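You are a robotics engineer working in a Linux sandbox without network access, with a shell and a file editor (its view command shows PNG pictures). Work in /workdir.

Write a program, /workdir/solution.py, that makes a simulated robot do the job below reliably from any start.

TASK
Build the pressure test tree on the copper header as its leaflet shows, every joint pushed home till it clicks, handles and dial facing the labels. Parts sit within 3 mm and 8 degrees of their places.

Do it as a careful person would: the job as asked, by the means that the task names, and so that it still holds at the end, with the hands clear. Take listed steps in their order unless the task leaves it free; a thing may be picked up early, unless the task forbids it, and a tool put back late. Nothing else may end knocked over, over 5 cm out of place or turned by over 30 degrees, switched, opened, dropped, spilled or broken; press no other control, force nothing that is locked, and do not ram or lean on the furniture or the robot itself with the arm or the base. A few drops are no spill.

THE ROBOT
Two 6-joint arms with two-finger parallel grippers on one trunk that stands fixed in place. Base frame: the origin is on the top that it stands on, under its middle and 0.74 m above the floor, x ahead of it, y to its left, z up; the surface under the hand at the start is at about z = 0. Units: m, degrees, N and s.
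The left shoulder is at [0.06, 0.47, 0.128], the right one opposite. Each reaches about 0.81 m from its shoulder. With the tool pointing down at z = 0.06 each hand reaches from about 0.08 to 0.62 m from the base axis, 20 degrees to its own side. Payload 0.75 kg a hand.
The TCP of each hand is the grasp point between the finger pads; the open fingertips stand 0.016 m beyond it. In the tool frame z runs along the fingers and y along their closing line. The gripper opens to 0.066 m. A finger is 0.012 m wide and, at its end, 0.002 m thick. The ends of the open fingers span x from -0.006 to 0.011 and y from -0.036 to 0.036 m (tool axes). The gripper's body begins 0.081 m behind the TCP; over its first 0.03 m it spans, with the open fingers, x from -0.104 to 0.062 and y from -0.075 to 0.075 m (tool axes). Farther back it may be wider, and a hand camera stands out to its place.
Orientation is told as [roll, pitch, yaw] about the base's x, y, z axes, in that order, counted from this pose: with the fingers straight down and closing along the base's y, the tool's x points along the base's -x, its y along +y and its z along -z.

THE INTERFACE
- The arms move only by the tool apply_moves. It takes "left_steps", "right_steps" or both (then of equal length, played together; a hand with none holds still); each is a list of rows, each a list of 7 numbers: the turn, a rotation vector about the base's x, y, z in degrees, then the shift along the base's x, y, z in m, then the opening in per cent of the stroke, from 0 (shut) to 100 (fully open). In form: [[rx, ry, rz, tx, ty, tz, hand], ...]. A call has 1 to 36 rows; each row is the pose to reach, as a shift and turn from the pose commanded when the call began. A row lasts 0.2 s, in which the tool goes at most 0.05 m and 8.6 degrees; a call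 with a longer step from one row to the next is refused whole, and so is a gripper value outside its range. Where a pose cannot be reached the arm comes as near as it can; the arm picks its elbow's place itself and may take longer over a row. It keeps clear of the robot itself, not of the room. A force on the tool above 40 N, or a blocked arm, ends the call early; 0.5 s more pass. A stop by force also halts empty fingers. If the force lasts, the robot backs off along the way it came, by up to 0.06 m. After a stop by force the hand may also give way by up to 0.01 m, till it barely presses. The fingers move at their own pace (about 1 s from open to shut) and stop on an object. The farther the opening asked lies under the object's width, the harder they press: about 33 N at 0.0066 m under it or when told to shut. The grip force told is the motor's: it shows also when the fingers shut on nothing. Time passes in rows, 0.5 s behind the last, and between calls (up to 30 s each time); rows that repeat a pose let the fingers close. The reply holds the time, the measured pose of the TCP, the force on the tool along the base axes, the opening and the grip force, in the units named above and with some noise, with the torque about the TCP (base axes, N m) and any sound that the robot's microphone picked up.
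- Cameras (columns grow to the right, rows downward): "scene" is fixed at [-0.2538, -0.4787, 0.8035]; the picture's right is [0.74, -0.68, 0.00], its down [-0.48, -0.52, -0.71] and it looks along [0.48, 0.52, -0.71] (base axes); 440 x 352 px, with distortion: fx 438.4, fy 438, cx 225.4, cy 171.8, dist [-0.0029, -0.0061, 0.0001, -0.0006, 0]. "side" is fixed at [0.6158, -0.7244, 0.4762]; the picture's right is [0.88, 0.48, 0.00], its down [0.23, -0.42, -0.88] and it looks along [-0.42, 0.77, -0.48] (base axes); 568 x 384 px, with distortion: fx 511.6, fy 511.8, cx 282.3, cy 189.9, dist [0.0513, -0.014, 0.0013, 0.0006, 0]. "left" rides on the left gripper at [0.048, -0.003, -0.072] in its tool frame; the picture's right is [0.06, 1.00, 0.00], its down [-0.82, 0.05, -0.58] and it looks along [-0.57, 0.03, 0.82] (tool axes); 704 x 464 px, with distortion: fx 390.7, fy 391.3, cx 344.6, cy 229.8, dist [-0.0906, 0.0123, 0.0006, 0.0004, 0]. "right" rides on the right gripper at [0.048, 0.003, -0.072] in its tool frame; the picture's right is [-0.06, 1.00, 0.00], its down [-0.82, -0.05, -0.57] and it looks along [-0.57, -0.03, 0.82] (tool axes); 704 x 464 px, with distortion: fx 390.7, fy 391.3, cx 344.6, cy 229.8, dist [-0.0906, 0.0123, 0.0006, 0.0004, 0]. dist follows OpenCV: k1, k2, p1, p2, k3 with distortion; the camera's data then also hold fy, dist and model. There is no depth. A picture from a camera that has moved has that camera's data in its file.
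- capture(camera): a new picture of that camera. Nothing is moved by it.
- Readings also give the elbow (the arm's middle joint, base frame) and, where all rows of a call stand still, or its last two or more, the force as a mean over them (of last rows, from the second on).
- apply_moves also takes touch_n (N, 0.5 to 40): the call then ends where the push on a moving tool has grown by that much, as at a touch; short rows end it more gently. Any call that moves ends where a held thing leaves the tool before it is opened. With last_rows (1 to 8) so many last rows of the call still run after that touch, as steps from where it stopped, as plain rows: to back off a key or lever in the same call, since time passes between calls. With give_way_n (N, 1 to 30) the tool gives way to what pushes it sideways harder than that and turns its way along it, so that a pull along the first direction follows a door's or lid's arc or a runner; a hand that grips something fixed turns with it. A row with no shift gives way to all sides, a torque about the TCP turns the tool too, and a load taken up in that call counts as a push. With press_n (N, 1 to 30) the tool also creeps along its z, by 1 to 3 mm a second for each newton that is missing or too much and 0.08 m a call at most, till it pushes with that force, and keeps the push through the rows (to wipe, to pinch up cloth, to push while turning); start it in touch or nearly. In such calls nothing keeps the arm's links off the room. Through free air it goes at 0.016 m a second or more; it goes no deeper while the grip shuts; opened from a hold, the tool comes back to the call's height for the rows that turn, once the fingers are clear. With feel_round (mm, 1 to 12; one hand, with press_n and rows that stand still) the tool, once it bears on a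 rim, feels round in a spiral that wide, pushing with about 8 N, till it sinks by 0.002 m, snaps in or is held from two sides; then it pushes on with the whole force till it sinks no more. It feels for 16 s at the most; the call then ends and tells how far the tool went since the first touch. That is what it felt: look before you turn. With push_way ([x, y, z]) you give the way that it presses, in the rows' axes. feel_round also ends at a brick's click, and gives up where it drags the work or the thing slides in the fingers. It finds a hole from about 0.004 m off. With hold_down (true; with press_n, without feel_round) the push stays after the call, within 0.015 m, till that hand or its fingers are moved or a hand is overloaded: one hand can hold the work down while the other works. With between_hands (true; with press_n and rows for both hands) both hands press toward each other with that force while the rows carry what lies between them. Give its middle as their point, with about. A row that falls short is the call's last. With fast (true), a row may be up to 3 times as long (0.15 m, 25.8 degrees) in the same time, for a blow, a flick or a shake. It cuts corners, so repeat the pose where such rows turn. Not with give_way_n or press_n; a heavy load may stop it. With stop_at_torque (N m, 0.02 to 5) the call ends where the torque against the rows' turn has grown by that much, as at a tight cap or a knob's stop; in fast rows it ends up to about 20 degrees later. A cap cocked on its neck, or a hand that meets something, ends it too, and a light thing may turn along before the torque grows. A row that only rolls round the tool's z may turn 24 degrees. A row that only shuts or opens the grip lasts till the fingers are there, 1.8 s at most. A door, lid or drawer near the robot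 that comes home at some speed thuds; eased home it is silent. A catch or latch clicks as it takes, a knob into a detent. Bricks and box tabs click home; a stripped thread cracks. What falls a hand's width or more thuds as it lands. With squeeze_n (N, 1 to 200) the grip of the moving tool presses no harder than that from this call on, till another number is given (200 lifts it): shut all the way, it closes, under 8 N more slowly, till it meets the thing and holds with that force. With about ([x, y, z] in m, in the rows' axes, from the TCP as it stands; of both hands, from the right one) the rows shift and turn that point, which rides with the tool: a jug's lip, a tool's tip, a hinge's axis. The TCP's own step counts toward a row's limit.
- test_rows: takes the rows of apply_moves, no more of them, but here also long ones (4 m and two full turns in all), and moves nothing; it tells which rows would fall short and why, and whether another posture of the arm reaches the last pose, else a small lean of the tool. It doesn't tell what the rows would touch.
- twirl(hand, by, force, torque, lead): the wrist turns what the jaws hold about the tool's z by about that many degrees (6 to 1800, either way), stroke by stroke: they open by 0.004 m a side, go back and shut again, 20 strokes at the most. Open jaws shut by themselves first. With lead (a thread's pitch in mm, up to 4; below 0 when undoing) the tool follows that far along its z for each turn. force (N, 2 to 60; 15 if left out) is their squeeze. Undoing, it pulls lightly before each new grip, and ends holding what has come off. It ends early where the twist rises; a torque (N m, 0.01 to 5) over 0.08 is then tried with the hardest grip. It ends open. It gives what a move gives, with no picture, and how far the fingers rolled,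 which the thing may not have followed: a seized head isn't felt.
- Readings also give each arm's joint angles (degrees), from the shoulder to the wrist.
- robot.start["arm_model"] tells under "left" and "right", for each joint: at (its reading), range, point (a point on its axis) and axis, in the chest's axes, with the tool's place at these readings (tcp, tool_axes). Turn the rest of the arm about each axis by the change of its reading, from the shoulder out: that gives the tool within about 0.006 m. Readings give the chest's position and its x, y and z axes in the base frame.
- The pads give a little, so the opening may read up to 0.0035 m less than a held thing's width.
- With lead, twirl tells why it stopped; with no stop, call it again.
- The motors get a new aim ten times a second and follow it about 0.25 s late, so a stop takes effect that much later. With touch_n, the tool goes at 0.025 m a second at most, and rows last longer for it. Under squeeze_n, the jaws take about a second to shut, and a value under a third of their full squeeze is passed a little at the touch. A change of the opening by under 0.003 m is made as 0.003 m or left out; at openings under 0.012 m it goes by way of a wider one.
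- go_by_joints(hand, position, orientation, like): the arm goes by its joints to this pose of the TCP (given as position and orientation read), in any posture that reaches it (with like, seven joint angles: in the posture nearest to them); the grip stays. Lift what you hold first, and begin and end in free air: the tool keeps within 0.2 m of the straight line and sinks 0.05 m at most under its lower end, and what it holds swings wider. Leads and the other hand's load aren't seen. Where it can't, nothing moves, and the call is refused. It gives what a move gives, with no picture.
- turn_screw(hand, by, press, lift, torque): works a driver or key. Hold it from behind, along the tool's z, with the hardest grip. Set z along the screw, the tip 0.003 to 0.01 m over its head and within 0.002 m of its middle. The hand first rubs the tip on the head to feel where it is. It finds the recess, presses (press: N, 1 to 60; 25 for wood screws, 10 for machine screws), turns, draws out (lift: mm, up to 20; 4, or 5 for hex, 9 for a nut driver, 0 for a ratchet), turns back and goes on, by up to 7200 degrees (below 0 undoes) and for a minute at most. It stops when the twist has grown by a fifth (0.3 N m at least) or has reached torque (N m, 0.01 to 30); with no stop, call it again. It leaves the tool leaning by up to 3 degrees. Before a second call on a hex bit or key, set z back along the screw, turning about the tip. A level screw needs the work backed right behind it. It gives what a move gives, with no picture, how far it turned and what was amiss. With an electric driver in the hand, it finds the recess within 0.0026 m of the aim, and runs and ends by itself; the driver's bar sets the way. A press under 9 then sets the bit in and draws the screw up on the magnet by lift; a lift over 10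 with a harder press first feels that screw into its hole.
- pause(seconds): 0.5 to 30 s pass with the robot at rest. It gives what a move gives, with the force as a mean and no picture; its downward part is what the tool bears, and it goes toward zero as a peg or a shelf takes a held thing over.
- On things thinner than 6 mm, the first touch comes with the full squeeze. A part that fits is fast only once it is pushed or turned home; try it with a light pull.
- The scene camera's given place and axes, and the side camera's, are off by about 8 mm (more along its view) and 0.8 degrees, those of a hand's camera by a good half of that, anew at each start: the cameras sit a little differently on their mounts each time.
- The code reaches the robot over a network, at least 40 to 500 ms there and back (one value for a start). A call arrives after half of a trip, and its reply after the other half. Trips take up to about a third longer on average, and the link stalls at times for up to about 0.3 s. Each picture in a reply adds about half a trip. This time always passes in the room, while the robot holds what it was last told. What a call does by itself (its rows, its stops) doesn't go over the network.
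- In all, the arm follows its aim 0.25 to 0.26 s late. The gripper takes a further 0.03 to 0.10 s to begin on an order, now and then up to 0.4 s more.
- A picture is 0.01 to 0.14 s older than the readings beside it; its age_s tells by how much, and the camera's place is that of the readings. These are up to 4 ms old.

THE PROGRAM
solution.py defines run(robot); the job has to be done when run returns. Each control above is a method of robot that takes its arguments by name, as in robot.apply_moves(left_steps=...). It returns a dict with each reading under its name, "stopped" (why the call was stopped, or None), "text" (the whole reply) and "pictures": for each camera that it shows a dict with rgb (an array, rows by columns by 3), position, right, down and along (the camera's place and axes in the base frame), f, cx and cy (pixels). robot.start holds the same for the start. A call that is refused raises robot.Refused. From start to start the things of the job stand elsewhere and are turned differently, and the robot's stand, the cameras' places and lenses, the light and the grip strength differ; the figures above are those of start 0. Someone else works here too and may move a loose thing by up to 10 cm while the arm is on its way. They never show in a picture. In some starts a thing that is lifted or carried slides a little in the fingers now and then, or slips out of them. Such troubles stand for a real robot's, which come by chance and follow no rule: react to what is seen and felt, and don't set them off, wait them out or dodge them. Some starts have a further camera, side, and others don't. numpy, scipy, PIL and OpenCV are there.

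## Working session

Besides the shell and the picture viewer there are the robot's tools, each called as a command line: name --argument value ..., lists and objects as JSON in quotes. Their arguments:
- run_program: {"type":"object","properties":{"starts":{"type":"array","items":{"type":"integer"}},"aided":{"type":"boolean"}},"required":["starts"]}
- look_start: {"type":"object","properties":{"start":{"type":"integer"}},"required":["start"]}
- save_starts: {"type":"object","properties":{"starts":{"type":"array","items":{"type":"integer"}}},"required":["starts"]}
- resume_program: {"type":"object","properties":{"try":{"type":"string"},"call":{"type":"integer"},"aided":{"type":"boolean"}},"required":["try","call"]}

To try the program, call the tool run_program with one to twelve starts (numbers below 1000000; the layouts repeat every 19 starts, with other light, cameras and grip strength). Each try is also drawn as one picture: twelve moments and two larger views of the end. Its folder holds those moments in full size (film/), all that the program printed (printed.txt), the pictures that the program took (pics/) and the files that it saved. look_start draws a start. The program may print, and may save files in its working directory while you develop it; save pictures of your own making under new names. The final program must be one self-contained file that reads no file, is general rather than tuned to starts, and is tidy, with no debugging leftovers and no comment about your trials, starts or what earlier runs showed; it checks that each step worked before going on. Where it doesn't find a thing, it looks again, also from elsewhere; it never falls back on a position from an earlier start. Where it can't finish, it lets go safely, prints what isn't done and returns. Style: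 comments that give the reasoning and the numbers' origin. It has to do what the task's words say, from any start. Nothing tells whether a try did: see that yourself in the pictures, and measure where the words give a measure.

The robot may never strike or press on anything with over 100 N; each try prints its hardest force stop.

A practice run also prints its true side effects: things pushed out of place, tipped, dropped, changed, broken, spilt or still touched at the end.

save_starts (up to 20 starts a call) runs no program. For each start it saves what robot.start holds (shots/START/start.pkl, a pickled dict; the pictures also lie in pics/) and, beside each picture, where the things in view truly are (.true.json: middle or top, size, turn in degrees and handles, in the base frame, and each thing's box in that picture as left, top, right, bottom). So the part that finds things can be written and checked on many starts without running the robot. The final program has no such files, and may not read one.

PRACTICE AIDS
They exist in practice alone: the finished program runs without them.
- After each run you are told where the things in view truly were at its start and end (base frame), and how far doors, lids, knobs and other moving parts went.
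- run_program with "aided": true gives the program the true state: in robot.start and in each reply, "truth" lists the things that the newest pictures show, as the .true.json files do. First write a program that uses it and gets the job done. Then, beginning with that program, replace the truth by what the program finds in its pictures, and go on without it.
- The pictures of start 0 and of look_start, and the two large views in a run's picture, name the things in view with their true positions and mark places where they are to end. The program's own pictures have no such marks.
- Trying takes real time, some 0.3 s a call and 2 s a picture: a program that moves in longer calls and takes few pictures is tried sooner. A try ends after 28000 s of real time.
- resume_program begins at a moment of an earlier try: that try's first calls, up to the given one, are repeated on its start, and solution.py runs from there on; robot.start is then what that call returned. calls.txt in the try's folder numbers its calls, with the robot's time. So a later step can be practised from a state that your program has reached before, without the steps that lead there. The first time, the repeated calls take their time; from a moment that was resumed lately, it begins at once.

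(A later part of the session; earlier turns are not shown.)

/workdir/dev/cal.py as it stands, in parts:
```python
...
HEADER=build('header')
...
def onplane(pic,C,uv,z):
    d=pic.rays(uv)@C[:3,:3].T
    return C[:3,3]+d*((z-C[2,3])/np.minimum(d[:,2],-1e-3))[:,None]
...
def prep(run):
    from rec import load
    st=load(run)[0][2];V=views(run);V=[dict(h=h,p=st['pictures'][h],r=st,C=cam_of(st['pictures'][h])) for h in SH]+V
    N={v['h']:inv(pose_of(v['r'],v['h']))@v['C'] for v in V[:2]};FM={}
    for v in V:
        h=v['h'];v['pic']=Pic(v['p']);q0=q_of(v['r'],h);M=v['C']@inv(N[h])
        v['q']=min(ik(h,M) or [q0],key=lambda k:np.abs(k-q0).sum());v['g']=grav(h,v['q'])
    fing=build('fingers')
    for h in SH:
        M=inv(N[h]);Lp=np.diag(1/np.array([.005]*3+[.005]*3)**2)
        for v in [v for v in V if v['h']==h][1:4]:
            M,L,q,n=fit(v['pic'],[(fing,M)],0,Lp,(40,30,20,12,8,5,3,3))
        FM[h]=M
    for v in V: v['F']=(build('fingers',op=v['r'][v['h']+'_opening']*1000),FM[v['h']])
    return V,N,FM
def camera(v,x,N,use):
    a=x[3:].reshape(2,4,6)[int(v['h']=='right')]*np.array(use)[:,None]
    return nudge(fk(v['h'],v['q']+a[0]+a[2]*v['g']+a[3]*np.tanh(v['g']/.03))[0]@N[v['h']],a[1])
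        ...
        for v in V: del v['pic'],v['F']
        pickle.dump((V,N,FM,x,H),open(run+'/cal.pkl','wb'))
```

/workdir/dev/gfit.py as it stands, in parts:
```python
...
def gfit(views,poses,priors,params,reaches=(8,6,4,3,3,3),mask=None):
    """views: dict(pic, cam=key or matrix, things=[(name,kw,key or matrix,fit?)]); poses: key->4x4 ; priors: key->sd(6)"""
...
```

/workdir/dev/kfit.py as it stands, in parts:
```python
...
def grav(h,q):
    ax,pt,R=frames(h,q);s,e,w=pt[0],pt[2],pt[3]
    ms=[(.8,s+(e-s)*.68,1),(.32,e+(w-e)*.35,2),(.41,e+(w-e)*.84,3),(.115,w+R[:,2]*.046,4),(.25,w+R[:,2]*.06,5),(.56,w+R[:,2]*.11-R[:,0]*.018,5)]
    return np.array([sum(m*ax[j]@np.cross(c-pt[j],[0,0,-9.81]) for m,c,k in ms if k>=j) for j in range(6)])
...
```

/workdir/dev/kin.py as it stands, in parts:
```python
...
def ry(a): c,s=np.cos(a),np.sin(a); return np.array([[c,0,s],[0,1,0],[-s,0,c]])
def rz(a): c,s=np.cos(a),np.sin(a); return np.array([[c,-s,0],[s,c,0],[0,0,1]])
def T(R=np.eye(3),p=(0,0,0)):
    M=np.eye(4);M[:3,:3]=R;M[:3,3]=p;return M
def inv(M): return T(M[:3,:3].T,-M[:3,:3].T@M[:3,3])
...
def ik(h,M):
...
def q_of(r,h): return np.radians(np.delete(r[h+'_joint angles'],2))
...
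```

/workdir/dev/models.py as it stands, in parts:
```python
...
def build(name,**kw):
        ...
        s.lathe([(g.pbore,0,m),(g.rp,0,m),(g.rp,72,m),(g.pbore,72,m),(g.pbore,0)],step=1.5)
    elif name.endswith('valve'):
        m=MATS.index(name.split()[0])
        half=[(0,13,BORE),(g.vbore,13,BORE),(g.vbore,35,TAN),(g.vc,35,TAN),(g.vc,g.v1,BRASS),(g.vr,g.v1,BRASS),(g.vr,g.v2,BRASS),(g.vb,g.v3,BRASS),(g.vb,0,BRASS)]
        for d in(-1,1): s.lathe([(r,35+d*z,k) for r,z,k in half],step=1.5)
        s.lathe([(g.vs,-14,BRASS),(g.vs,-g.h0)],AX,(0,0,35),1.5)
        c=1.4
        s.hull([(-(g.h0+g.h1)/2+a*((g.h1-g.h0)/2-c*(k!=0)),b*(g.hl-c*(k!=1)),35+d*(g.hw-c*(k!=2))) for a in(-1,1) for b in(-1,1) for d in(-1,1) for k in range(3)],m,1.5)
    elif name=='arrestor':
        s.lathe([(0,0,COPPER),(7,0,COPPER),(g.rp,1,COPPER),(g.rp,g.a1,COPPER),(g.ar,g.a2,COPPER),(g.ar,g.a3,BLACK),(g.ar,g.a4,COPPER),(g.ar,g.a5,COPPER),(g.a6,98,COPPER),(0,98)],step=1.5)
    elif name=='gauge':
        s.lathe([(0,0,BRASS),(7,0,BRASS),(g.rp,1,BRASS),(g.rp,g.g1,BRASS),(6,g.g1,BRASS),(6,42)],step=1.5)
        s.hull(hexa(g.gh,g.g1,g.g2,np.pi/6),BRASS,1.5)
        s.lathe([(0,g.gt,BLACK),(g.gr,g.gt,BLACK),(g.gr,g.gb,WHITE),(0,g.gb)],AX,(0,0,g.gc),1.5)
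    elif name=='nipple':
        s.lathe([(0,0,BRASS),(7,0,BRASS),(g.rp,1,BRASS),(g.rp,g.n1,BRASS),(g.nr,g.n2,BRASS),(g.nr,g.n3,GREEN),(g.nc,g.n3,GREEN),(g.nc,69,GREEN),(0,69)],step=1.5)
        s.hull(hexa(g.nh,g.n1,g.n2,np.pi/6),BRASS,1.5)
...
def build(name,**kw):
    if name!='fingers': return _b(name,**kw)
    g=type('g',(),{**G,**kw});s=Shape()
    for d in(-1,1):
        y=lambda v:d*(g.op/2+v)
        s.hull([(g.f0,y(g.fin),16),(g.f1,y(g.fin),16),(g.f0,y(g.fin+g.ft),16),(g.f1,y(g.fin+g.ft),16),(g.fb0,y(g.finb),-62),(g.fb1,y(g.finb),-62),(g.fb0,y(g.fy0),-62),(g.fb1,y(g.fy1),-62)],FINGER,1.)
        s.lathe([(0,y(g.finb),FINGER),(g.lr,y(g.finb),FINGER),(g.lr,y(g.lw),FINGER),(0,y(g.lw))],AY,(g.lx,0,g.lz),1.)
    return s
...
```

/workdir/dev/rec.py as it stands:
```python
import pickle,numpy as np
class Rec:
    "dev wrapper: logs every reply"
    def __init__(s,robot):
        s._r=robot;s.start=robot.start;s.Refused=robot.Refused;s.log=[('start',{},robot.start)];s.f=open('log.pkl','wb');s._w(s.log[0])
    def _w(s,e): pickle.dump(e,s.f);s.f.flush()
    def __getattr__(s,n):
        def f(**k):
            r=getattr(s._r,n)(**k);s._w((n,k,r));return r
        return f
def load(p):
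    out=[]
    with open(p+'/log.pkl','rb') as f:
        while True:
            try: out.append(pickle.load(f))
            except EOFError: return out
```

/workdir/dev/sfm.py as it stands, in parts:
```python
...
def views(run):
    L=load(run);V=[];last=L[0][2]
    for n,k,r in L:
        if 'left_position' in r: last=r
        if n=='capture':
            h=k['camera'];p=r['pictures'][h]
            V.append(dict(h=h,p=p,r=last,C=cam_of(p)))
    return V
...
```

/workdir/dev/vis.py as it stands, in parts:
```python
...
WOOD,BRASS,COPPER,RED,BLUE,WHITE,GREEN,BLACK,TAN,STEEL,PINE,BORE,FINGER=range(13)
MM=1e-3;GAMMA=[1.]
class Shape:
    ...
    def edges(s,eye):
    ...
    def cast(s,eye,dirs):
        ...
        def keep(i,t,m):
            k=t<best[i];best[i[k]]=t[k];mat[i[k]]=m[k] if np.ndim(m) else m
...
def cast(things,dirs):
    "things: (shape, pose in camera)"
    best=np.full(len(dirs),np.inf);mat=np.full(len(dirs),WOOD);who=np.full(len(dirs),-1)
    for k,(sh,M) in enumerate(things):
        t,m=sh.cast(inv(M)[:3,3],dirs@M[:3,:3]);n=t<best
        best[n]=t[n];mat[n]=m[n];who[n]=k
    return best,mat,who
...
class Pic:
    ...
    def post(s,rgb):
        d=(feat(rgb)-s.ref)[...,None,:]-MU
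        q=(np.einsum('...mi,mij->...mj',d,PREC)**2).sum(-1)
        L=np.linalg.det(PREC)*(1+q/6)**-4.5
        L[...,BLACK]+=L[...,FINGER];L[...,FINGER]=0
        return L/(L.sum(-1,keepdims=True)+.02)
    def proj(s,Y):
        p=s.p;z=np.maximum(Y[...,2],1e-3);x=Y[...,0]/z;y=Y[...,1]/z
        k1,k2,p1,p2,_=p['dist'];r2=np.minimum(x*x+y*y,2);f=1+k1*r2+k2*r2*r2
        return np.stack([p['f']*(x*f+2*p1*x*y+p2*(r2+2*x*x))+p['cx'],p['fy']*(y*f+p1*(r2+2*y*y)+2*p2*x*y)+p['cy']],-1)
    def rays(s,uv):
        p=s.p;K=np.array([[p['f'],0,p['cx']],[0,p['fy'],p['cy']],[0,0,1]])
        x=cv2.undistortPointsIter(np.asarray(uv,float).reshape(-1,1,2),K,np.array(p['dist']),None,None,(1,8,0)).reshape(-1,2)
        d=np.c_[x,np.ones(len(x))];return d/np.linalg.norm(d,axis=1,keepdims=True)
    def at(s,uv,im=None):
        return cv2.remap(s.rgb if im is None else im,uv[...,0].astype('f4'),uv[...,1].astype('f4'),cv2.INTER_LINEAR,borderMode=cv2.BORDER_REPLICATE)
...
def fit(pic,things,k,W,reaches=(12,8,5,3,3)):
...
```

```bash
cd /workdir
cat > dev/det.py <<'E'
from cal import *
PARTS=['red pipe','blue pipe','white pipe','red valve','blue valve','white valve','arrestor','gauge','nipple']
SHAPES={n:build(n) for n in PARTS}
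def rests(n):
    k=n.split()[-1];lie=lambda r,roll,L,dip=0:T(ry(np.radians(dip))@AX@rz(np.radians(roll)),(0,0,r))@T(p=(0,0,-L))
    if k=='pipe': return [lie(.008,0,.036),T()]
    if k=='valve': return [lie(.015,a,.035) for a in(-72,-50,-25,0,25,50,72)]
    if k=='arrestor': return [lie(.013,0,.06)]
    if k=='gauge': return [lie(.011,a,.066) for a in(0,180)]
    return [lie(.011,0,.037,-6)]
def probes(sh,M):
    g=np.mgrid[-80:81:2,-40:41:2].reshape(2,-1).T*MM;eye=np.array([0,0,.5]);d=np.c_[g,0*g[:,0]]-eye;d/=np.linalg.norm(d,axis=1,keepdims=True)
    t,m=sh.cast(inv(M)[:3,:3]@eye+inv(M)[:3,3],d@M[:3,:3]);out=[];img=m.reshape(81,41);hit=np.isfinite(t)
    P=eye+d*np.where(hit,t,.485)[:,None]
    pick=lambda k,n:P[k][np.linspace(0,k.sum()-1,n).astype(int)]
    for k in set(m[hit])-{TAN,BORE}:
        core=cv2.erode((img==k).astype('u1'),np.array([[0,1,0],[1,1,1],[0,1,0]],'u1')).ravel()>0
        if core.sum()>=2: out.append((k,pick(core,min(16,core.sum())),core.sum()))
    out.sort(key=lambda o:-o[2]*(o[0]!=WHITE))
    dist=cv2.distanceTransform((img<0).astype('u1'),cv2.DIST_L2,3).ravel()
    return out,pick((dist>2)&(dist<3.5),24)
PROBES={n:[(M,*probes(SHAPES[n],M)) for M in rests(n)] for n in PARTS}
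def maps(pic,things):
    if not hasattr(pic,'Q'):
        Q=pic.post(pic.rgb[::2,::2]).astype('f4')
        g=np.mgrid[0:pic.H:4,0:pic.W:4][::-1].reshape(2,-1).T;t,m,w=cast(things,pic.rays(g))
        hid=cv2.resize((~np.isin(m,(WOOD,PINE,TAN))).reshape(pic.H//4,pic.W//4).astype('u1'),Q.shape[1::-1],interpolation=cv2.INTER_NEAREST)
        Q[cv2.dilate(hid,np.ones((3,3),'u1'))>0]=0;Q[[0,-1]]=0;Q[:,[0,-1]]=0
        pic.Q=np.ascontiguousarray(Q.transpose(2,0,1))
    return pic.Q
def guesses(pic,C,n,things,top=3):
    Q=maps(pic,things);out=[];Ci=inv(C);yaws=np.array([rz(a) for a in np.radians(np.arange(0,180 if n[-5:] in('valve',' pipe') else 360,12))])
    for M,groups,ring in PROBES[n]:
        key,pts,_=groups[0];c=pts[np.linalg.norm(pts-pts.mean(0),axis=1).argmin()]
        v,u=np.nonzero(cv2.blur(Q[key],(3,3))>.5)
        if not len(u): continue
        S=onplane(pic,C,np.c_[u,v]*2.,c[2]);S=S[(np.linalg.norm(S-C[:3,3],axis=1)<.5)&(S[:,0]<.6)]
        S=S[np.unique(np.round(S[:,:2]/.004).astype(int)@[1000,1],return_index=True)[1]]
        if not len(S): continue
        si,yi=(a.ravel() for a in np.mgrid[:len(S),:len(yaws)]);Sc=(S@Ci[:3,:3].T+Ci[:3,3]).astype('f4')
        def look(m,P):
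            off=((P-c)@(Ci[:3,:3]@yaws).transpose(0,2,1)).astype('f4')
            uv=np.clip((pic.proj(Sc[si][:,None]+off[yi])/2+.5).astype(int),0,[pic.W//2-1,pic.H//2-1])
            return Q[m][uv[...,1],uv[...,0]].mean(1)
        sc=np.ones(len(si))
        for m,P,_ in groups[::-1]:
            s=look(m,P);k=s>.25;sc=(sc*s**(1/len(groups)))[k];si=si[k];yi=yi[k]
        if not len(sc): continue
        sc=sc*(1-look(key,ring))**2
        for j in np.argsort(-sc)[:40]: out.append((sc[j],T(yaws[yi[j]],S[si[j]]-yaws[yi[j]]@c)@M))
    out.sort(key=lambda o:-o[0]);keep=[]
    for s,M in out:
        if s>.3 and len(keep)<top and all(np.linalg.norm((M-K)[:3]@[0,0,.035,1])>.015 or abs(M[:3,2]@K[:3,2])<.8 for _,K in keep): keep.append((s,M))
    return keep
def agree(pic,things,k):
    sh,M=things[k];P,_=sh.edges(inv(M)[:3,3]);uv=pic.proj(P@M[:3,:3].T+M[:3,3]);lo,hi=uv.min(0),uv.max(0);st=max(1,np.sqrt(np.prod(hi-lo)/1500))
    g=np.mgrid[lo[0]:hi[0]:st,lo[1]:hi[1]:st].reshape(2,-1).T;d=pic.rays(g);full=np.isfinite(cast([things[k]],d)[0])
    t,m,w=cast(things,d);ok=(w==k)&(g>0).all(1)&(g<[pic.W-1,pic.H-1]).all(1)
    if ok.sum()<20: return 0,0
    po=pic.post(pic.at(g[ok][None])[0]);m=m[ok]
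    s=[po[m==j,j].mean() for j in set(m)-{TAN,BORE} if (m==j).sum()>=6]
    return (np.exp(np.mean(np.log(np.array(s)+1e-3))) if s else 0),ok.sum()/full.sum()
def prior(M,rot,pos,at=.035):
    "information in the part's frame from sds about/along world axes at its middle"
    A=np.zeros((6,6));A[:3,:3]=A[3:,3:]=M[:3,:3];A[3:,:3]=M[:3,:3]@np.cross(np.eye(3),[0,0,at]).T
    return A.T@np.diag(1/np.r_[rot,pos]**2)@A
def detect(v,n,fixed):
    pic=v['pic'];C=v['S'];th=[(s,inv(C)@M) for s,M in fixed]+[v['F']];out=[]
    for s,M in guesses(pic,C,n,th):
        Z,L,q,N=fit(pic,[(SHAPES[n],inv(C)@M)]+th,0,prior(M,[.15,.15,.2],[.006,.006,.005]),(10,7,5,3,3))
        a,vis=agree(pic,[(SHAPES[n],Z)]+th,0);out.append((q*a,q,a,vis,s,C@Z))
    return sorted(out,key=lambda o:-o[0])
CEN={'pipe':(0,0,36),'valve':(-6.5,0,35),'arrestor':(0,0,49),'gauge':(0,0,46),'nipple':(0,0,34.5)}
def centre(n,M): return M[:3]@np.r_[np.array(CEN[n.split()[-1]])*MM,1]
def short(n): return n.replace(' push-fit','').replace(' riser','').replace('hammer ','').replace('test gauge','gauge').replace('air fill ','')
def loadcal(run,run2=None):
    import pickle
    V,N,FM,x,H=pickle.load(open(run+'/cal.pkl','rb'))
    if run2:
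        V=views(run2)
        for v in V:
            h=v['h'];q0=q_of(v['r'],h);v['q']=min(ik(h,v['C']@inv(N[h])) or [q0],key=lambda k:np.abs(k-q0).sum());v['g']=grav(h,v['q']);v['S']=camera(v,x,N,[1,1,1,1])
    for v in V: v['pic']=Pic(v['p']);v['F']=(build('fingers',op=v['r'][v['h']+'_opening']*1000),FM[v['h']])
    return V,H
E
cat > tmp/t4.py <<'E'
import sys,pickle,time; sys.path.insert(0,'dev');sys.path.insert(0,'tmp')
from det import *
from rec import load
for run,run2 in [a.split(',')+[None]*(',' not in a) for a in sys.argv[1:]]:
    V,H=loadcal('runs/'+run,run2 and 'runs/'+run2);tr={short(t['name']):t for t in load('runs/'+run)[0][2]['truth']};fixed=[(HEADER,H)]
    res={};t=time.time()
    V=V[16:] if run2 else V[::2]
    for n in PARTS:
        D=[(i,d) for i,v in enumerate(V) for d in detect(v,n,fixed)]
        good=[(i,d) for i,d in D if np.linalg.norm(centre(n,d[5])-tr[n]['centre'])<.012];bad=[d for i,d in D if np.linalg.norm(centre(n,d[5])-tr[n]['centre'])>.025]
        good.sort(key=lambda o:-o[1][0]*o[1][3]**2)
        print(run,n,len(good),'best',np.array(good[0][1][:5]) if good else None,'err',(np.median([centre(n,d[5]) for i,d in good],0)-tr[n]['centre'])*1000 if good else '','bad',len(bad),np.array(max(bad,key=lambda d:d[0]*d[3]**2)[:5]) if bad else '')
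        res[n]=good
    print(time.time()-t);pickle.dump(res,open(f'tmp/det_{run2 or run}.pkl','wb'))
E
export OMP_NUM_THREADS=1 OPENBLAS_NUM_THREADS=1; (python3 -W ignore tmp/t4.py 007_start8 007_start7 > tmp/o1.txt 2>&1 &); time python3 -W ignore tmp/t4.py 005_start0,006_start0 007_start12; sleep 5; cat tmp/o1.txt
```

```text
Traceback (most recent call last):
  File "/workdir/tmp/t4.py", line 9, in <module>
    D=[(i,d) for i,v in enumerate(V) for d in detect(v,n,fixed)]
                                              ~~~~~~^^^^^^^^^^^
  File "/workdir/dev/det.py", line 69, in detect
    for s,M in guesses(pic,C,n,th):
               ~~~~~~~^^^^^^^^^^^^
  File "/workdir/dev/det.py", line 34, in guesses
    key,pts,_=groups[0];c=pts[np.linalg.norm(pts-pts.mean(0),axis=1).argmin()]
              ~~~~~~^^^
IndexError: list index out of rangeTraceback (most recent call last):
  File "/workdir/tmp/t4.py", line 9, in <module>
    D=[(i,d) for i,v in enumerate(V) for d in detect(v,n,fixed)]
                                              ~~~~~~^^^^^^^^^^^
  File "/workdir/dev/det.py", line 69, in detect
    for s,M in guesses(pic,C,n,th):
               ~~~~~~~^^^^^^^^^^^^
  File "/workdir/dev/det.py", line 34, in guesses
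    key,pts,_=groups[0];c=pts[np.linalg.norm(pts-pts.mean(0),axis=1).argmin()]
              ~~~~~~^^^
IndexError: list index out of range

real	0m3.520s
user	0m2.228s
sys	0m1.145s
```

```bash
cd /workdir; ls -la dev tmp; wc -l dev/*.py; cat dev/kin.py
```

```text
dev:
total 72
drwxr-xr-x 3 agent agent 4096 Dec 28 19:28 .
drwxr-xr-x 8 agent agent 4096 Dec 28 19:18 ..
drwxr-xr-x 2 agent agent 4096 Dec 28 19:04 __pycache__
-rw-r--r-- 1 agent agent 4096 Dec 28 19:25 cal.py
-rw-r--r-- 1 agent agent 5341 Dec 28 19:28 det.py
-rw-r--r-- 1 agent agent 2907 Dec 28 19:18 gfit.py
-rw-r--r-- 1 agent agent 2505 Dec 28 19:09 kfit.py
-rw-r--r-- 1 agent agent 2259 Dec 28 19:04 kin.py
-rw-r--r-- 1 agent agent 4344 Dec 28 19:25 models.py
-rw-r--r-- 1 agent agent 1487 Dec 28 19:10 ortho.py
-rw-r--r-- 1 agent agent  572 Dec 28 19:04 rec.py
-rw-r--r-- 1 agent agent 4707 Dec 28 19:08 sfm.py
-rw-r--r-- 1 agent agent 9649 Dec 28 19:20 vis.py

tmp:
total 66996
drwxr-xr-x 2 agent agent     4096 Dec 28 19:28 .
drwxr-xr-x 8 agent agent     4096 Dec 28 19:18 ..
-rw-r--r-- 1 agent agent 60653009 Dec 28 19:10 V0.pkl
-rw-r--r-- 1 agent agent    12501 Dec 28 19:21 g0.pkl
-rw-r--r-- 1 agent agent  2875986 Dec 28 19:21 m1.png
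-rw-r--r-- 1 agent agent  5009929 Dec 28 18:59 m2.png
-rw-r--r-- 1 agent agent      888 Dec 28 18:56 mont.py
-rw-r--r-- 1 agent agent      522 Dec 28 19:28 o1.txt
-rw-r--r-- 1 agent agent     1232 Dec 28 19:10 o2.txt
-rw-r--r-- 1 agent agent      941 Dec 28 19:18 t1.py
-rw-r--r-- 1 agent agent     1380 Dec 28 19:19 t2.py
-rw-r--r-- 1 agent agent      828 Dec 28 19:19 t3.py
-rw-r--r-- 1 agent agent     1042 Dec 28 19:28 t4.py
   77 dev/cal.py
   84 dev/det.py
   43 dev/gfit.py
   36 dev/kfit.py
   45 dev/kin.py
   58 dev/models.py
   24 dev/ortho.py
   16 dev/rec.py
   84 dev/sfm.py
  170 dev/vis.py
  637 total
import numpy as np
from scipy.spatial.transform import Rotation as Rot
R0=np.diag([-1.,1,-1])
def rv(v): return Rot.from_rotvec(v).as_matrix()
def rx(a): c,s=np.cos(a),np.sin(a); return np.array([[1,0,0],[0,c,-s],[0,s,c]])
def ry(a): c,s=np.cos(a),np.sin(a); return np.array([[c,0,s],[0,1,0],[-s,0,c]])
def rz(a): c,s=np.cos(a),np.sin(a); return np.array([[c,-s,0],[s,c,0],[0,0,1]])
def T(R=np.eye(3),p=(0,0,0)):
    M=np.eye(4);M[:3,:3]=R;M[:3,3]=p;return M
def inv(M): return T(M[:3,:3].T,-M[:3,:3].T@M[:3,3])
def unit(v): v=np.asarray(v,float); return v/np.linalg.norm(v)
def pose_of(r,h): return T(Rot.from_euler('xyz',r[h+'_orientation'],degrees=True).as_matrix()@R0,r[h+'_position'])
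def ori_of(M): return Rot.from_matrix(M[:3,:3]@R0).as_euler('xyz',degrees=True)
def cam_of(p):
    U,_,V=np.linalg.svd(np.array([p['right'],p['down'],p['along']]).T)
    return T(U@V,p['position'])
L1=np.hypot(.05955,.3);A1=np.arctan2(.05955,.3);L2=.3;L3=.1997
LIM=np.radians([[-175,175],[-104,70],[2,178],[-175,175],[-105,126],[-175,175]])
SG={'left':np.array([-1,1,1,-1,1,-1]),'right':np.ones(6)}
SH={'left':np.array([.06,.47,.128]),'right':np.array([.06,-.47,.128])}
def fk(h,q):
    q=q*SG[h]
    R=rz(q[0]); e=SH[h]+R@ry(q[1]+A1)@[0,0,L1]
    R=R@ry(q[1]+q[2]); w=e+R@[0,0,L2]
    R=R@rz(q[3])@ry(q[4])@rz(q[5])
    return T(R,w+R[:,2]*L3),e,w
def ik(h,M):
    w=M[:3,3]-M[:3,2]*L3-SH[h]; d=np.linalg.norm(w)
    if d>L1+L2-1e-4 or d<.05: return []
    q0=np.arctan2(w[1],w[0]); r=np.hypot(w[0],w[1])
    b=np.arccos((d*d-L1*L1-L2*L2)/(2*L1*L2))
    a=np.arctan2(r,w[2])-np.arctan2(L2*np.sin(b),L1+L2*np.cos(b))
    q1=a-A1;q2=b+A1
    N=(rz(q0)@ry(q1+q2)).T@M[:3,:3]
    out=[]
    for s in (1,-1):
        q4=s*np.arccos(np.clip(N[2,2],-1,1));q3=np.arctan2(s*N[1,2],s*N[0,2]);q5=np.arctan2(s*N[2,1],-s*N[2,0])
        q=np.array([q0,q1,q2,q3,q4,q5])*SG[h]
        if np.all(q>LIM[:,0]) and np.all(q<LIM[:,1]): out.append(q)
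    return out
def q_of(r,h): return np.radians(np.delete(r[h+'_joint angles'],2))
def like(q): return [float(v) for v in np.insert(np.degrees(q),2,0)]
def tool(p,az,tilt,flip):
    "az: direction the tool points to; tilt from straight down; flip: camera on top"
    return T(rz(np.radians(az))@ry(-np.radians(tilt))@R0@rz(np.pi*flip),p)
```

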